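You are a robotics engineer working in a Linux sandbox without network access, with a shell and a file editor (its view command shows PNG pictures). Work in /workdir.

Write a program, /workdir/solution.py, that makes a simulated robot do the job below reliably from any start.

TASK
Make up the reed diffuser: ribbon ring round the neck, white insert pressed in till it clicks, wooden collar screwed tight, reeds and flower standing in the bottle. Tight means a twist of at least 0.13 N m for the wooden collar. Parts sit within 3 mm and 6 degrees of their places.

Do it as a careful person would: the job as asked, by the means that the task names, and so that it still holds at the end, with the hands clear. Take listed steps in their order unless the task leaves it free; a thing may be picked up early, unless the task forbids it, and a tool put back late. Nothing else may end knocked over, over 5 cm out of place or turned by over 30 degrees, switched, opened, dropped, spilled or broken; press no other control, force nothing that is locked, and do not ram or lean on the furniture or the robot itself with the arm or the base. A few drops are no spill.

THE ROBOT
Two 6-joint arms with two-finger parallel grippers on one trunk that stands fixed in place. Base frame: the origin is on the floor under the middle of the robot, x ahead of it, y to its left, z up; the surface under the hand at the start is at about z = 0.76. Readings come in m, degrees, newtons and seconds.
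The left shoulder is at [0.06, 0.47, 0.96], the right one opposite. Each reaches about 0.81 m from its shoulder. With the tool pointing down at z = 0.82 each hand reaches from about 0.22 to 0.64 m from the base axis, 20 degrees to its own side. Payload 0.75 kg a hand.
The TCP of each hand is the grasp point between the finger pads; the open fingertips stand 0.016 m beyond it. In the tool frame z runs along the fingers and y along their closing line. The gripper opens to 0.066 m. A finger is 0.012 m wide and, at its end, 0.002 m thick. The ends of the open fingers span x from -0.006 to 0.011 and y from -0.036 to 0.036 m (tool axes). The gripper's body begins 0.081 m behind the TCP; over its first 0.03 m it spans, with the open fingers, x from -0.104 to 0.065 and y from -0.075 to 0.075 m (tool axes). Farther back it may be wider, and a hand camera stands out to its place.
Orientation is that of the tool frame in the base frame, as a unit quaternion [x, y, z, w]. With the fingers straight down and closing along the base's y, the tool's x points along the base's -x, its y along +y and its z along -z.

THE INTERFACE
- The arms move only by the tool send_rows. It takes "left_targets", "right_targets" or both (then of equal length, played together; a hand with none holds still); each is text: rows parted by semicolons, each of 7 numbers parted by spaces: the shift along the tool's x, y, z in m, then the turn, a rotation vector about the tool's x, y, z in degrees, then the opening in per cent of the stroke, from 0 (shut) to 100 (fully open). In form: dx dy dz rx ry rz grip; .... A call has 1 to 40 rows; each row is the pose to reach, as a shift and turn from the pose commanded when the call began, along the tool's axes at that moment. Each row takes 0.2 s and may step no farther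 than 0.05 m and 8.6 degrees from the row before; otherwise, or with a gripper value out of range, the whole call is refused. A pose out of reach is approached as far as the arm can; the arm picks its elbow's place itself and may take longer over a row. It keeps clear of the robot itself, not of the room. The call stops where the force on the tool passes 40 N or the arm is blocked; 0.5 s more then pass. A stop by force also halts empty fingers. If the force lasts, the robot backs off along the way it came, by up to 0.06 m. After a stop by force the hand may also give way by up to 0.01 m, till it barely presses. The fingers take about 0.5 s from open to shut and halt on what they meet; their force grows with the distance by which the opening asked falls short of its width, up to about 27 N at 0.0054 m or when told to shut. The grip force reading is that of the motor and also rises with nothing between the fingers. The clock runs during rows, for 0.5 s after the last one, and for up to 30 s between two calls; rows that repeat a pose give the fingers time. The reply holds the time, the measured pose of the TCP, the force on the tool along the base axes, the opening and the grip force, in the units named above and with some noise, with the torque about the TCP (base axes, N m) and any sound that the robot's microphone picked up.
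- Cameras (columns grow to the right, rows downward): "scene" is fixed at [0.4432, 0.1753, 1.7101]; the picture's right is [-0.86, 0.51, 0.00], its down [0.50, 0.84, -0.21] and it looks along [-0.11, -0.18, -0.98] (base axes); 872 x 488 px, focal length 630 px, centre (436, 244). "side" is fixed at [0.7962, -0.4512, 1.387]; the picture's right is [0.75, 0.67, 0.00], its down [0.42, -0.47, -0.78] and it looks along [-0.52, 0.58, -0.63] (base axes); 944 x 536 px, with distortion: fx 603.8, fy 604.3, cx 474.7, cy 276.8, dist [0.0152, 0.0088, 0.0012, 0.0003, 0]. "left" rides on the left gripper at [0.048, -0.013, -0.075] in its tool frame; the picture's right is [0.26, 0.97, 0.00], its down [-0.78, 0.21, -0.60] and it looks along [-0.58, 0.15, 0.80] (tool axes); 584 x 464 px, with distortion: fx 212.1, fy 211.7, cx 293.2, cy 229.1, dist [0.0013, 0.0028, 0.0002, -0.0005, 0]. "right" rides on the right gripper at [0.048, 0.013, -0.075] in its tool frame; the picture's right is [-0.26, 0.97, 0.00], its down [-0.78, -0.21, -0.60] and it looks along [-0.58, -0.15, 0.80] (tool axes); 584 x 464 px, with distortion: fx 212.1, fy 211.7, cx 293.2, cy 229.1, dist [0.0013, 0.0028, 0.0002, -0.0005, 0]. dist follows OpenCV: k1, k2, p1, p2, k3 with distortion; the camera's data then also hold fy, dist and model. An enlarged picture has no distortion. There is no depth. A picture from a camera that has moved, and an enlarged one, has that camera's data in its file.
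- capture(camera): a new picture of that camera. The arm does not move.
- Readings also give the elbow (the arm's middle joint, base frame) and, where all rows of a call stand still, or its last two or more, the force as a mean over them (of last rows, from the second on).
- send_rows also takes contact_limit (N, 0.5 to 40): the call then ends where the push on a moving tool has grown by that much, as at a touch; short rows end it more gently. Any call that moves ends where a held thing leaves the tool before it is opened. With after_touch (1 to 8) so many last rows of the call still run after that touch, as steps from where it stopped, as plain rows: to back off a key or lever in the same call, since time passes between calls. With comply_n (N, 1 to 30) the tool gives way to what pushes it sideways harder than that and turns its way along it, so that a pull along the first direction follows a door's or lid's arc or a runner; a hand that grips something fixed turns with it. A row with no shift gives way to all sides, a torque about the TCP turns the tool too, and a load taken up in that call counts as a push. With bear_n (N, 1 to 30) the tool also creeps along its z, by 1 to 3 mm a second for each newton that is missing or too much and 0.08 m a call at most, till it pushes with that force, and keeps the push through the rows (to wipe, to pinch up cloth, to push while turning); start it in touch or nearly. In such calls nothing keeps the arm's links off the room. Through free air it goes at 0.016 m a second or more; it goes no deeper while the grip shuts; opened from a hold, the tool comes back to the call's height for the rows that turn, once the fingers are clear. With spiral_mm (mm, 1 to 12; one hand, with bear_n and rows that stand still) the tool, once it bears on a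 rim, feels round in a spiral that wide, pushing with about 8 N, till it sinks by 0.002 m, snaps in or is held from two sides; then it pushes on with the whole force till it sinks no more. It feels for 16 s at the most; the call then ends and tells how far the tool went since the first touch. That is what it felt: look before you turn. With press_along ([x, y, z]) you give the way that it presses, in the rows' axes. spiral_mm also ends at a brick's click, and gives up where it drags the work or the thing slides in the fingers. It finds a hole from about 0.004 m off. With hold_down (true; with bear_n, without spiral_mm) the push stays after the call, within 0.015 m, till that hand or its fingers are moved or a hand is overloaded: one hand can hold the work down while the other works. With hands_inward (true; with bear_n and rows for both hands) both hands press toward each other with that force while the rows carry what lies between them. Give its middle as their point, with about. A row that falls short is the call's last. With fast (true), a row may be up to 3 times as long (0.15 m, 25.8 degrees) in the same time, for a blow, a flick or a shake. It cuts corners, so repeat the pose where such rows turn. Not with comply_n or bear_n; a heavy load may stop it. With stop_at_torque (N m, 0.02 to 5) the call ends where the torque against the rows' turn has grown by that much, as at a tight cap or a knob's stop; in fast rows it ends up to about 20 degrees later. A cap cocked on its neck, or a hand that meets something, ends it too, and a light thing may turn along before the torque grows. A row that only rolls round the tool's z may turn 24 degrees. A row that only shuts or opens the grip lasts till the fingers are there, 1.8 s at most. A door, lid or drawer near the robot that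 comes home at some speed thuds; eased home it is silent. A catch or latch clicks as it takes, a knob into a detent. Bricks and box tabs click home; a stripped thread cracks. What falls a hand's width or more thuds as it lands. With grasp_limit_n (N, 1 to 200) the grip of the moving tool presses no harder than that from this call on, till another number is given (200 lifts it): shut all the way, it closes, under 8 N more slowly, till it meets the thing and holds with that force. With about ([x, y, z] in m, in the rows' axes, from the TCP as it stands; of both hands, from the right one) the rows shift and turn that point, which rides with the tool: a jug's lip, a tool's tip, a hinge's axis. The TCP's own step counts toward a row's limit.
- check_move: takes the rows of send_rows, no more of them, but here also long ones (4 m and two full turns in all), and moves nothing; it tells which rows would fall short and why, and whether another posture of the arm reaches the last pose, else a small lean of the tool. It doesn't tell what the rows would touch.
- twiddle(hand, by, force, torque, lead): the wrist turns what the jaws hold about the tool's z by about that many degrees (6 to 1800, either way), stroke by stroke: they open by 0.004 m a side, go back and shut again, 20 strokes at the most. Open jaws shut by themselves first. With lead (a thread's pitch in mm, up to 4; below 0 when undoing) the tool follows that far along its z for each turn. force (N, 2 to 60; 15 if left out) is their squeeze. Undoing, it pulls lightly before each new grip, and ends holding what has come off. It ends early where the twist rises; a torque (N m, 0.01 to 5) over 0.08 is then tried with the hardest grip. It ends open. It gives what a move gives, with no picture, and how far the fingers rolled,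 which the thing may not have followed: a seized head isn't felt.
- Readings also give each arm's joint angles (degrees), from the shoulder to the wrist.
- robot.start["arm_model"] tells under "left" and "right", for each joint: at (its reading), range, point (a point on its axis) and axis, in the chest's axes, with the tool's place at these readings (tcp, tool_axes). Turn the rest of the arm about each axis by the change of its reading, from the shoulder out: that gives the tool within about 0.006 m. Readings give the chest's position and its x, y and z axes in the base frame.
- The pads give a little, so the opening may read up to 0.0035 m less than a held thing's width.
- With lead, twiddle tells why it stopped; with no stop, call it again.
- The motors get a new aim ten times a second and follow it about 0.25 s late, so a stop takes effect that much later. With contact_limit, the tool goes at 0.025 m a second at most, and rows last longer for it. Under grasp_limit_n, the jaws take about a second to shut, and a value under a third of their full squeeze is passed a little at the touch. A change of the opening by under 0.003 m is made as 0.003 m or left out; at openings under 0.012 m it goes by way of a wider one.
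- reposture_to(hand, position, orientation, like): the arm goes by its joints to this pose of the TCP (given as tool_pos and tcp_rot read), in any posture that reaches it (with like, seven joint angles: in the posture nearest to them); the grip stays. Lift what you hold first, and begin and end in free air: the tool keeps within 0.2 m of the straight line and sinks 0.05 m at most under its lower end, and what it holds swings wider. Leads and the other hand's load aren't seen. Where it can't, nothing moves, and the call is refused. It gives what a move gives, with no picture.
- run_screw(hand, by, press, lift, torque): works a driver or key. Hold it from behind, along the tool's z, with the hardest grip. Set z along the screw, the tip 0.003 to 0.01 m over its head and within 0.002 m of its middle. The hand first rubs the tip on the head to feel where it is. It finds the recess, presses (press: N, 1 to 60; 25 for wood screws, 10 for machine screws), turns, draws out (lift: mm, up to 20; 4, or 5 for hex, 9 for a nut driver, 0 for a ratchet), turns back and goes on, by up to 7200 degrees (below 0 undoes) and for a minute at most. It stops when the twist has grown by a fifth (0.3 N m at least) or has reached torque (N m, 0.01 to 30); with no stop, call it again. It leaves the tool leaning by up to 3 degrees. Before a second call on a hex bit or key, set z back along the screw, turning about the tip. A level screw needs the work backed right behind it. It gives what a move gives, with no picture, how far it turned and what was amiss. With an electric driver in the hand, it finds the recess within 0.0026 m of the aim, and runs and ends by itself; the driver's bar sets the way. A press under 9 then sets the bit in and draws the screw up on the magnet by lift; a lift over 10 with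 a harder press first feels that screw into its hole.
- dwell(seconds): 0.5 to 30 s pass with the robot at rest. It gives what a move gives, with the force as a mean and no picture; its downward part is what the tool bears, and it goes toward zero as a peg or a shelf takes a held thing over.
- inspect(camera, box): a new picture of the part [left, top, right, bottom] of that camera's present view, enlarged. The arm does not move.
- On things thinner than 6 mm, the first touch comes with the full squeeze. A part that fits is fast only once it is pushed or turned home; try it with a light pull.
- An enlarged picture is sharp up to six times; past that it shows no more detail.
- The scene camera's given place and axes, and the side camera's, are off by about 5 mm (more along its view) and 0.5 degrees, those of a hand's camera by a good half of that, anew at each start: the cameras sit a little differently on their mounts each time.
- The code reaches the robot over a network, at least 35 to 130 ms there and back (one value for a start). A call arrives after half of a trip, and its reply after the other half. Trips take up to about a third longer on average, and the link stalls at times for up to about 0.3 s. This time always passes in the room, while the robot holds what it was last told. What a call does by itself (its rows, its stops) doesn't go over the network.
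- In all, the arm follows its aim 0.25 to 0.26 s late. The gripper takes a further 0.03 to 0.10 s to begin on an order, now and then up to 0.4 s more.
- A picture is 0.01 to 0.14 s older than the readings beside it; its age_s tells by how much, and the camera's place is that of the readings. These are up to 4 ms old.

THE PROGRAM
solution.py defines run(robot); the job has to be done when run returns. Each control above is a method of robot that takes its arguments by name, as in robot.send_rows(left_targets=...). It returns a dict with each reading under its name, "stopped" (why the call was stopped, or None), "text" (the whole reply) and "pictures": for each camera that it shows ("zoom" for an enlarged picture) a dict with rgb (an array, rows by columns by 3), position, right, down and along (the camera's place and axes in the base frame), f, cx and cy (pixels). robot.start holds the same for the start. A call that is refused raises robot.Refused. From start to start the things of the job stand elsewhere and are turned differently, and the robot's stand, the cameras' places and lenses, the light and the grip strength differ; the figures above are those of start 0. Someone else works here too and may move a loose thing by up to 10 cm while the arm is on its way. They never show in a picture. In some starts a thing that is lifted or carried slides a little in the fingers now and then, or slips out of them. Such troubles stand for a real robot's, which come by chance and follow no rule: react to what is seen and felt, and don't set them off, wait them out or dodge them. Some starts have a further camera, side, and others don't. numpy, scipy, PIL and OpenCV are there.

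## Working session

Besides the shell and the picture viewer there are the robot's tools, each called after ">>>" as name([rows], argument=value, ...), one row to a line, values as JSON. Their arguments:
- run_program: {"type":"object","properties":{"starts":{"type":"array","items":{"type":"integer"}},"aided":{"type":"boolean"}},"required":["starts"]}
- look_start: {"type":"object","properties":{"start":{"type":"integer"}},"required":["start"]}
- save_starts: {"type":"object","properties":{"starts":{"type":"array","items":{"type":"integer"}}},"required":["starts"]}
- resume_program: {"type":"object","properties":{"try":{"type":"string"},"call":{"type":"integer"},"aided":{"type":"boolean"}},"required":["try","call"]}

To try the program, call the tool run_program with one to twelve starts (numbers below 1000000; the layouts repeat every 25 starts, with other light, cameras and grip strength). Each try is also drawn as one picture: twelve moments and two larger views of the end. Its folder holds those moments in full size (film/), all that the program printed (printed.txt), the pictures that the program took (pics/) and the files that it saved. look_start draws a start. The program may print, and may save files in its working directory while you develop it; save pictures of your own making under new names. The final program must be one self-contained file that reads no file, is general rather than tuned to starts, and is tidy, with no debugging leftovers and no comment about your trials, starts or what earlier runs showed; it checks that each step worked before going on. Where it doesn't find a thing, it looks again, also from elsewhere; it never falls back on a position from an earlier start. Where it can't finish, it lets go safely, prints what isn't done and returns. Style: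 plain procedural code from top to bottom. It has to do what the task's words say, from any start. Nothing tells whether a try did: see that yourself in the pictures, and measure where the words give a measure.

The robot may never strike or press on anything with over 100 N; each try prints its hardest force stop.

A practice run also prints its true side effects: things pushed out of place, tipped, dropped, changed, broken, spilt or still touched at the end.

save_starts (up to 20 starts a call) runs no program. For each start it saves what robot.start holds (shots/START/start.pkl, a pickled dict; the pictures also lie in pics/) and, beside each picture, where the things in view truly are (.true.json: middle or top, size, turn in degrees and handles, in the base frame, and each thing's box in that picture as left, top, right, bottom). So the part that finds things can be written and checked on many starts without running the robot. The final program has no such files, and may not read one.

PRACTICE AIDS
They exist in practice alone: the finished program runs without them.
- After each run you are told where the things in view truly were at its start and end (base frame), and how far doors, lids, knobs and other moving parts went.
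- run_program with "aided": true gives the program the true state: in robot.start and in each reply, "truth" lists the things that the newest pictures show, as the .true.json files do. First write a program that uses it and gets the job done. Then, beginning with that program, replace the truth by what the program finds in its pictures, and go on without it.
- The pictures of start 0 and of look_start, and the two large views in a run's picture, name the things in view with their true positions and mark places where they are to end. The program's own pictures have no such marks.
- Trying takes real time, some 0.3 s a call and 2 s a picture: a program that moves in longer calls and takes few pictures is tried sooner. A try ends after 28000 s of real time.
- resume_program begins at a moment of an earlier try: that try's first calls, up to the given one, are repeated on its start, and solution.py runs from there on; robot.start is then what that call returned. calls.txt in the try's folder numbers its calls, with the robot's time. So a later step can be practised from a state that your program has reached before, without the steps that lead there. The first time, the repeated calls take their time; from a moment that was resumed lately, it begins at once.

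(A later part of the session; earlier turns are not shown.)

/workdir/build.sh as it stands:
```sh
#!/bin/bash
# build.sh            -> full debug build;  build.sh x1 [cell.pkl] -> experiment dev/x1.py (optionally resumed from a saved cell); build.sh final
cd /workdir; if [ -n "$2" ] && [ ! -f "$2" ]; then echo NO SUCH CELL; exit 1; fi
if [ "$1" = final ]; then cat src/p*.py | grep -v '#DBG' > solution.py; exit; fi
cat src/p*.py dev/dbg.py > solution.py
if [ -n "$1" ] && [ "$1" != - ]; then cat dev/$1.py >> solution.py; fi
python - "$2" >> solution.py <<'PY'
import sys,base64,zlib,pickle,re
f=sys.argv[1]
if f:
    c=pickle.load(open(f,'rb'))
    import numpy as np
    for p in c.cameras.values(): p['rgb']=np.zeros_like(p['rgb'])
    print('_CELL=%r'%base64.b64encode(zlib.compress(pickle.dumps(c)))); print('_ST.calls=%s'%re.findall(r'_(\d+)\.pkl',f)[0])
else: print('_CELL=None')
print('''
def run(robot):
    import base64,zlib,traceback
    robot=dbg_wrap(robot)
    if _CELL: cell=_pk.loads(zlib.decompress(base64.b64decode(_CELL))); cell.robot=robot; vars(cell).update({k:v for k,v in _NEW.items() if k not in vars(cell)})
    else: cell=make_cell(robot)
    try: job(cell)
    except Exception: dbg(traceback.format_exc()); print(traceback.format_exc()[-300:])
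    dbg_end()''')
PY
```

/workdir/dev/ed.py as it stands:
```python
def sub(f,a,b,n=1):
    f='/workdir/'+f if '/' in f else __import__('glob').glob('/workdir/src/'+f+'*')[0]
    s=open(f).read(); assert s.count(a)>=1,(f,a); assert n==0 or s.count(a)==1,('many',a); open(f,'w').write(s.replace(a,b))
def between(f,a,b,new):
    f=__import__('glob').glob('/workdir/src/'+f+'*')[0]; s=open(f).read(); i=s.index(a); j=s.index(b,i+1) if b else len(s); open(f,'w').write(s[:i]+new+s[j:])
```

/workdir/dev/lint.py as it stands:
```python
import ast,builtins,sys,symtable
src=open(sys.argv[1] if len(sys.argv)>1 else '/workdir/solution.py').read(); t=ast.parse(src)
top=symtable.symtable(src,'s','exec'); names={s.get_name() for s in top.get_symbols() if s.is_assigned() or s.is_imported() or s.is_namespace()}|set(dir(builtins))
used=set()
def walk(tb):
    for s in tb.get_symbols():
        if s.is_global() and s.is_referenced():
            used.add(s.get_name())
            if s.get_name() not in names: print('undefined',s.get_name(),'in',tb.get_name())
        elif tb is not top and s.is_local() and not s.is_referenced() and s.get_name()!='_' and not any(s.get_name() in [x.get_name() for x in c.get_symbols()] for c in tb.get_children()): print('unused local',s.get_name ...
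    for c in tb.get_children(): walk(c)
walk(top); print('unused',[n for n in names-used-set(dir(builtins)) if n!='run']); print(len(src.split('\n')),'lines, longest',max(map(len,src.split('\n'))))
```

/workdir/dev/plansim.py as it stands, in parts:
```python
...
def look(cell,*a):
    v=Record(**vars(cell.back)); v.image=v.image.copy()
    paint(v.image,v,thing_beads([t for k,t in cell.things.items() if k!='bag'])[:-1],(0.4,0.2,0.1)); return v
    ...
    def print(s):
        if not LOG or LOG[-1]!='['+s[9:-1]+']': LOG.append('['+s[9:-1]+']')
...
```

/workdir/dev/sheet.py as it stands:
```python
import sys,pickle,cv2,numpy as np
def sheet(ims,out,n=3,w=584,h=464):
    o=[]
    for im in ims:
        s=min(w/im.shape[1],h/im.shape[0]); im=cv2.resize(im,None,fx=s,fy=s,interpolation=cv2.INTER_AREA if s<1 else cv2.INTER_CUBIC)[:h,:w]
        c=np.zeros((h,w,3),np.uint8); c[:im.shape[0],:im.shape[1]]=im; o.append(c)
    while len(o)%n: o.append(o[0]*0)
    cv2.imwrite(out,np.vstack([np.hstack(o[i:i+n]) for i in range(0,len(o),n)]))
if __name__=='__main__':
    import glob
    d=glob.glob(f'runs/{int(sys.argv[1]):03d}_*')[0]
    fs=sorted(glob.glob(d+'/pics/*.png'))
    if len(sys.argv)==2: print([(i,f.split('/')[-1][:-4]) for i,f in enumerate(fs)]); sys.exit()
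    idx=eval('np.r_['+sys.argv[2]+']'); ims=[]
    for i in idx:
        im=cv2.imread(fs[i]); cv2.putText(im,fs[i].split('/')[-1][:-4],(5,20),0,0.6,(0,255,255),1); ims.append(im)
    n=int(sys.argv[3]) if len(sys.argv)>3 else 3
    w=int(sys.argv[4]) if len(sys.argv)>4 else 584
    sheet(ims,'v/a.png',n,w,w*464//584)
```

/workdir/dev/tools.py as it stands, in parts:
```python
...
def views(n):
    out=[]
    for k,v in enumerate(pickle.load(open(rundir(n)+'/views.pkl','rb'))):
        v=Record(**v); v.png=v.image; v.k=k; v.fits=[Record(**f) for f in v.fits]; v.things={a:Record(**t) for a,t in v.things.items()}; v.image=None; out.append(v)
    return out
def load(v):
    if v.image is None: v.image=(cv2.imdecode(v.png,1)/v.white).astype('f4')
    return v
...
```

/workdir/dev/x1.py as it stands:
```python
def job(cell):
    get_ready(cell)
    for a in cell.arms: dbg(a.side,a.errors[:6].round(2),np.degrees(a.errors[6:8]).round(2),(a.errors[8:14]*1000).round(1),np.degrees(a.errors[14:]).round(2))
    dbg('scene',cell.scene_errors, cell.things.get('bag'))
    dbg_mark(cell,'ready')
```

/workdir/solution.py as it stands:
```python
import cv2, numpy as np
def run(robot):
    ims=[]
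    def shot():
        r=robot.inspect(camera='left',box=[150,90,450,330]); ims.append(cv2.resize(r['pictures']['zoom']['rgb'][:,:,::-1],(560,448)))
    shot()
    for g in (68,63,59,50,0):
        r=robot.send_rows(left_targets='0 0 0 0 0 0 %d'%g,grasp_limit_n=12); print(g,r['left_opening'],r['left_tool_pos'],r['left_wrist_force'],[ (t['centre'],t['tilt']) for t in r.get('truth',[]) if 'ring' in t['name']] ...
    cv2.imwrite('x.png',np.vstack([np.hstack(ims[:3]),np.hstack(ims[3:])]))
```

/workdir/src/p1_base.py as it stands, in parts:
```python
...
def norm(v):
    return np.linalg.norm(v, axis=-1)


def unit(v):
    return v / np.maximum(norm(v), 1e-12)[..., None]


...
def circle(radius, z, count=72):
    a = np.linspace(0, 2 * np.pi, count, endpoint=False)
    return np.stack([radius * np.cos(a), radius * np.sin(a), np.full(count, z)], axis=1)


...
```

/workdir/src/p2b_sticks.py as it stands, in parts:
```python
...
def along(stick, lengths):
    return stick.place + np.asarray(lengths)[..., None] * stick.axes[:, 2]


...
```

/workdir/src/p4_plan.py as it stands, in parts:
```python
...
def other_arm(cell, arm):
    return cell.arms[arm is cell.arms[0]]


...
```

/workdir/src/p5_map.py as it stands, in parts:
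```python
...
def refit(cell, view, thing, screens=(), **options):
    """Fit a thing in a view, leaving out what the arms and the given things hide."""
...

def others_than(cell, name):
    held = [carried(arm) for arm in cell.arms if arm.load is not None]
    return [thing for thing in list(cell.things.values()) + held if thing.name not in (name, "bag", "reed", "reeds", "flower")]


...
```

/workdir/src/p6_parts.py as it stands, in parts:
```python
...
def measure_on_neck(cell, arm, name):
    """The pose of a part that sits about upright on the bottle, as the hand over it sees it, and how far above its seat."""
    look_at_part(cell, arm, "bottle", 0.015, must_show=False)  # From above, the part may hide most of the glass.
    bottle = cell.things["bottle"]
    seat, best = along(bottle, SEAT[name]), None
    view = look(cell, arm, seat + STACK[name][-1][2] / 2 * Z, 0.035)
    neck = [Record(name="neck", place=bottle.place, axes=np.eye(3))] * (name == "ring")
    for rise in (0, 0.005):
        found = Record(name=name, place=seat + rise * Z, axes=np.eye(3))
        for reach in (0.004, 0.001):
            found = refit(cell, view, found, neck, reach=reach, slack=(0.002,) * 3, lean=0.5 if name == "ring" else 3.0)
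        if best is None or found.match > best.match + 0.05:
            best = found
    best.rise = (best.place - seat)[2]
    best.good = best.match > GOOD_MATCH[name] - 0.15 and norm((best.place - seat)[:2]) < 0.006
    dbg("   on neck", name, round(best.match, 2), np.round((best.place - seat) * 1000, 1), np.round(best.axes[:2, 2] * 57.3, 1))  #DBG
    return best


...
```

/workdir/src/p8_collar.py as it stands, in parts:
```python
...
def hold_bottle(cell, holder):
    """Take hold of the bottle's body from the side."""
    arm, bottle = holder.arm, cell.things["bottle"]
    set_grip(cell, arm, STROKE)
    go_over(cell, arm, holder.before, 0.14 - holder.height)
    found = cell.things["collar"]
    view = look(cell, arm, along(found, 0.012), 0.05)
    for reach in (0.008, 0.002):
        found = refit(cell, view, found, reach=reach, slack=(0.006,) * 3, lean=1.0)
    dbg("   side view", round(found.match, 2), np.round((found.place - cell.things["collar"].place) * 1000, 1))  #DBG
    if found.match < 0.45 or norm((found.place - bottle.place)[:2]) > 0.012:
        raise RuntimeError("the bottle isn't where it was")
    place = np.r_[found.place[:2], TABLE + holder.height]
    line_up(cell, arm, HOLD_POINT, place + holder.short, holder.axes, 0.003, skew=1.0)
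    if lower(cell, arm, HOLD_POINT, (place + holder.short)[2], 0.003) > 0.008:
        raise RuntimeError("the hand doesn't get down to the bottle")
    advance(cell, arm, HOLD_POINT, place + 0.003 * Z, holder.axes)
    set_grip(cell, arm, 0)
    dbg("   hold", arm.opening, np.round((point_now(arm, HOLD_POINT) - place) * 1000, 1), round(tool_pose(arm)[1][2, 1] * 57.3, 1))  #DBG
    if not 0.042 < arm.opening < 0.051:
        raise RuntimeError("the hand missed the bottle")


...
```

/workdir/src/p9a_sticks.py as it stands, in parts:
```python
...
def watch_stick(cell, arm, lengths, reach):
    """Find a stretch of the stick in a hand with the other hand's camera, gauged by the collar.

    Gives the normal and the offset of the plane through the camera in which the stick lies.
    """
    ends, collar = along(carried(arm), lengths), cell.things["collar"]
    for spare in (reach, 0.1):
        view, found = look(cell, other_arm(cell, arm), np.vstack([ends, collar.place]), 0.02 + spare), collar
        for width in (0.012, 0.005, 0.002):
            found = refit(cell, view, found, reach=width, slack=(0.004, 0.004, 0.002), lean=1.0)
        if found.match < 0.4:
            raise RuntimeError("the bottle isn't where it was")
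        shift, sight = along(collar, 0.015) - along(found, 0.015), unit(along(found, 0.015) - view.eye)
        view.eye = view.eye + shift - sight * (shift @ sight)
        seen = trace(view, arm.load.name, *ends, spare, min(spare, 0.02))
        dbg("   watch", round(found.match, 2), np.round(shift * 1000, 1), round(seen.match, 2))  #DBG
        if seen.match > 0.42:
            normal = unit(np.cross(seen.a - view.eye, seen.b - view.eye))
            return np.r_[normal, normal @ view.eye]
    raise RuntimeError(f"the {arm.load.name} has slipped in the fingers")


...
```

```bash
cd /workdir && cat > v/e.py <<'E'
exec(open('/workdir/dev/ed.py').read())
sub('p5','''def others_than(cell, name):''','''def seek(cell, view, thing, spread, screens=(), **options):
    """Fit a thing that may be up to spread off its guessed place, beginning from several places if need be."""
    best = None
    for shift in np.vstack([0 * Z, circle(0.7 * spread, 0, 6) @ view.axes.T]):
        found = Record(name=thing.name, place=thing.place + shift, axes=thing.axes)
        for reach in (spread, spread / 4):
            found = refit(cell, view, found, screens, reach=reach, **options)
        if best is None or found.match > best.match + 0.03:
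            best = found
        if best.match > GOOD_MATCH[thing.name]:
            break
    return best


def others_than(cell, name):''')
sub('p6','''        found = Record(name=name, place=seat + rise * Z, axes=np.eye(3))
        for reach in (0.004, 0.001):
            found = refit(cell, view, found, neck, reach=reach, slack=(0.002,) * 3, lean=0.5 if name == "ring" else 3.0)
''','''        found = seek(cell, view, Record(name=name, place=seat + rise * Z, axes=np.eye(3)), 0.004, neck,
                     slack=(0.002,) * 3, lean=0.5 if name == "ring" else 3.0)
''')
sub('p8','''    found = cell.things["collar"]
    view = look(cell, arm, along(found, 0.012), 0.05)
    for reach in (0.008, 0.002):
        found = refit(cell, view, found, reach=reach, slack=(0.006,) * 3, lean=1.0)
''','''    collar = Record(name="collar", place=cell.things["collar"].place + 0.005 * Z, axes=np.eye(3))
    found = seek(cell, look(cell, arm, along(collar, 0.012), 0.05), collar, 0.008, slack=(0.006,) * 3, lean=1.0)
''')
sub('p9a','''        view, found = look(cell, other_arm(cell, arm), np.vstack([ends, collar.place]), 0.02 + spare), collar
        for width in (0.012, 0.005, 0.002):
            found = refit(cell, view, found, reach=width, slack=(0.004, 0.004, 0.002), lean=1.0)
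''','''        view = look(cell, other_arm(cell, arm), np.vstack([ends, collar.place]), 0.02 + spare)
        found = seek(cell, view, collar, 0.010, slack=(0.004, 0.004, 0.002), lean=1.0)
''')
E
python v/e.py; cat > v/t21.py <<'E'
exec(open('/workdir/dev/tools.py').read())
dbg_fit=lambda *a:None
import re
def V(run,call): return load([v for v in views(run) if v.call==call][-1])
v=V('079_start61',117); b=v.things['bottle']; neck=[Record(name='neck',place=b.place,axes=np.eye(3))]
for rise in (0,.005):
    f=seek(None,v,Record(name='ring',place=along(b,SEAT['ring']+rise),axes=np.eye(3)),0.004,neck,slack=(0.002,)*3,lean=0.5); print(f.match,1000*(f.place-along(b,SEAT['ring'])))
for d in sorted(glob.glob('/workdir/runs/079_*')):
    run=d.split('/')[-1]; L=open(d+'/out.txt').read(); vs=views(run); out=[]
    for c,m in re.findall(r'c(\d+) +side view ([\d.]+)',L):
        v=load([v for v in vs if v.call==int(c)][-1]); t=v.things['collar']; g=Record(name='collar',place=t.place+0.005*Z,axes=np.eye(3))
        f=seek(None,v,g,0.008,slack=(0.006,)*3,lean=1.0); out.append('side %s>%.2f %s'%(m,f.match,np.round(1000*(f.place-g.place))))
    W=re.findall(r'c(\d+) +watch ([\d.]+) \[(.*?)\]',L); r=[]
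    for c,m,sh in W[::2]:
        v=load([v for v in vs if v.call==int(c)][-1]); t=v.things['collar']
        f=seek(None,v,t,0.010,slack=(0.004,0.004,0.002),lean=1.0); e=along(t,.015)-along(f,.015)-np.array(sh.split(),float)/1000; s=unit(f.place-v.eye)
        r.append((float(m),f.match,1000*norm(e-s*(e@s))))
    r=np.array(r)
    print(run,out,np.round(np.percentile(r,[0,10,50,100],axis=0).T,2).tolist() if len(r) else '')
E
python v/t21.py
```

```text
0.5803571428571429 [-0.9531  0.0064  0.2837]
0.2831858407079646 [ 0.717  -0.7315  2.1226]
079_start52 ['side 0.95>0.95 [ 0. -0.  1.]'] [[0.75, 0.79, 0.85, 0.9], [0.76, 0.79, 0.84, 0.89], [0.02, 0.03, 0.04, 0.07]]
079_start53 ['side 0.97>0.97 [-1. -1. -1.]'] [[0.77, 0.81, 0.88, 0.94], [0.77, 0.79, 0.89, 0.94], [0.03, 0.03, 0.05, 0.09]]
079_start55 ['side 0.97>0.97 [-3.  1.  2.]'] [[0.84, 0.85, 0.87, 0.94], [0.84, 0.84, 0.87, 0.94], [0.01, 0.02, 0.04, 0.07]]
079_start56 ['side 0.95>0.95 [-1. -2.  1.]'] [[0.71, 0.77, 0.84, 0.95], [0.72, 0.77, 0.84, 0.96], [0.01, 0.02, 0.04, 0.08]]
079_start59 [] 
079_start60 ['side 0.95>0.95 [-2. -2. -0.]'] [[0.7, 0.74, 0.8, 0.91], [0.7, 0.74, 0.8, 0.89], [0.01, 0.01, 0.04, 0.07]]
079_start61 ['side 0.92>0.92 [-2.  1. -1.]'] [[0.76, 0.77, 0.88, 1.0], [0.76, 0.78, 0.87, 1.0], [0.02, 0.02, 0.03, 0.07]]
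079_start62 ['side 0.88>0.88 [-2.  2. -1.]'] [[0.62, 0.77, 0.84, 0.98], [0.65, 0.75, 0.86, 0.97], [0.03, 0.03, 0.04, 0.08]]
079_start65 ['side 0.22>0.92 [-3.  3.  2.]', 'side 0.93>0.93 [1. 0. 2.]'] [[0.7, 0.82, 0.88, 0.94], [0.77, 0.82, 0.87, 0.93], [0.02, 0.02, 0.05, 0.72]]
079_start69 ['side 0.95>0.95 [ 2. -3. -0.]'] [[0.84, 0.86, 0.9, 1.0], [0.84, 0.85, 0.9, 1.0], [0.0, 0.01, 0.04, 0.06]]
```

```bash
cd /workdir && for f in runs/0[5-7]*/out.txt; do grep -E "thud|left the tool" $f | grep -v TROUBLE | while read l; do c=$(echo "$l" | grep -oE "c[0-9]+" | head -1); t=$(grep -nE " $c " $f | head -1 | cut -d: -f1); echo "$(dirname $f | cut -d/ -f2) $(head -$t $f | grep -E ' take ' | tail -1 | awk '{print $2,$4}') :: $(echo $l | cut -c1-90)"; done; done; ls runs | sed 's/.*start//' | sort -n | uniq | wc -l
```

```text
052_start0  :: 976.0 c770 TEXT left stopped in row 3 (left hand): the held thing left the tool; the comma
058_start7 c625 flower :: 908.6 c663 TEXT right heard: thud
058_start7 c701 flower :: 965.0 c703 TEXT right heard: thud
063_start11 c74 ring :: 145.1 c89 TEXT left heard: thud | stopped in row 8 (left hand): the held thing left the to
065_start11  :: 364.4 c278 TEXT left heard: thud
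067_start13 c526 2 :: 642.3 c558 TEXT right heard: thud, thud | stopped in row 20 (right hand): the held thing l
072_start19 c51 bottle :: 111.0 c66 TEXT left stopped in row 1 (left hand): the held thing left the tool; the comman
072_start33 c50 ring :: 521.8 c326 TEXT left heard: crash, thud | stopped in row 10 (left hand): the held thing le
076_start40 c51 bottle :: 121.5 c69 TEXT left stopped in row 4 (left hand): the held thing left the tool; the comman
076_start42 c279 insert :: 360.6 c295 TEXT left stopped in row 4 (left hand): the held thing left the tool; the comma
077_start50 c51 ring :: 131.7 c72 TEXT right heard: thud | stopped in row 24 (right hand): the held thing left the
079_start69 c111 ring :: 199.6 c128 TEXT left heard: thud | stopped in row 13 (left hand): the held thing left the 
58
```

```bash
cd /workdir && python dev/plansim.py - 9 29 | cut -c1-300; ./build.sh final; python dev/lint.py | grep -E "undefined|unused \["; ./build.sh x32
```

```text
Still running in the background as job /tmp/bash_jobs.1000/3d56ed3380c9 (pid 17206).
```

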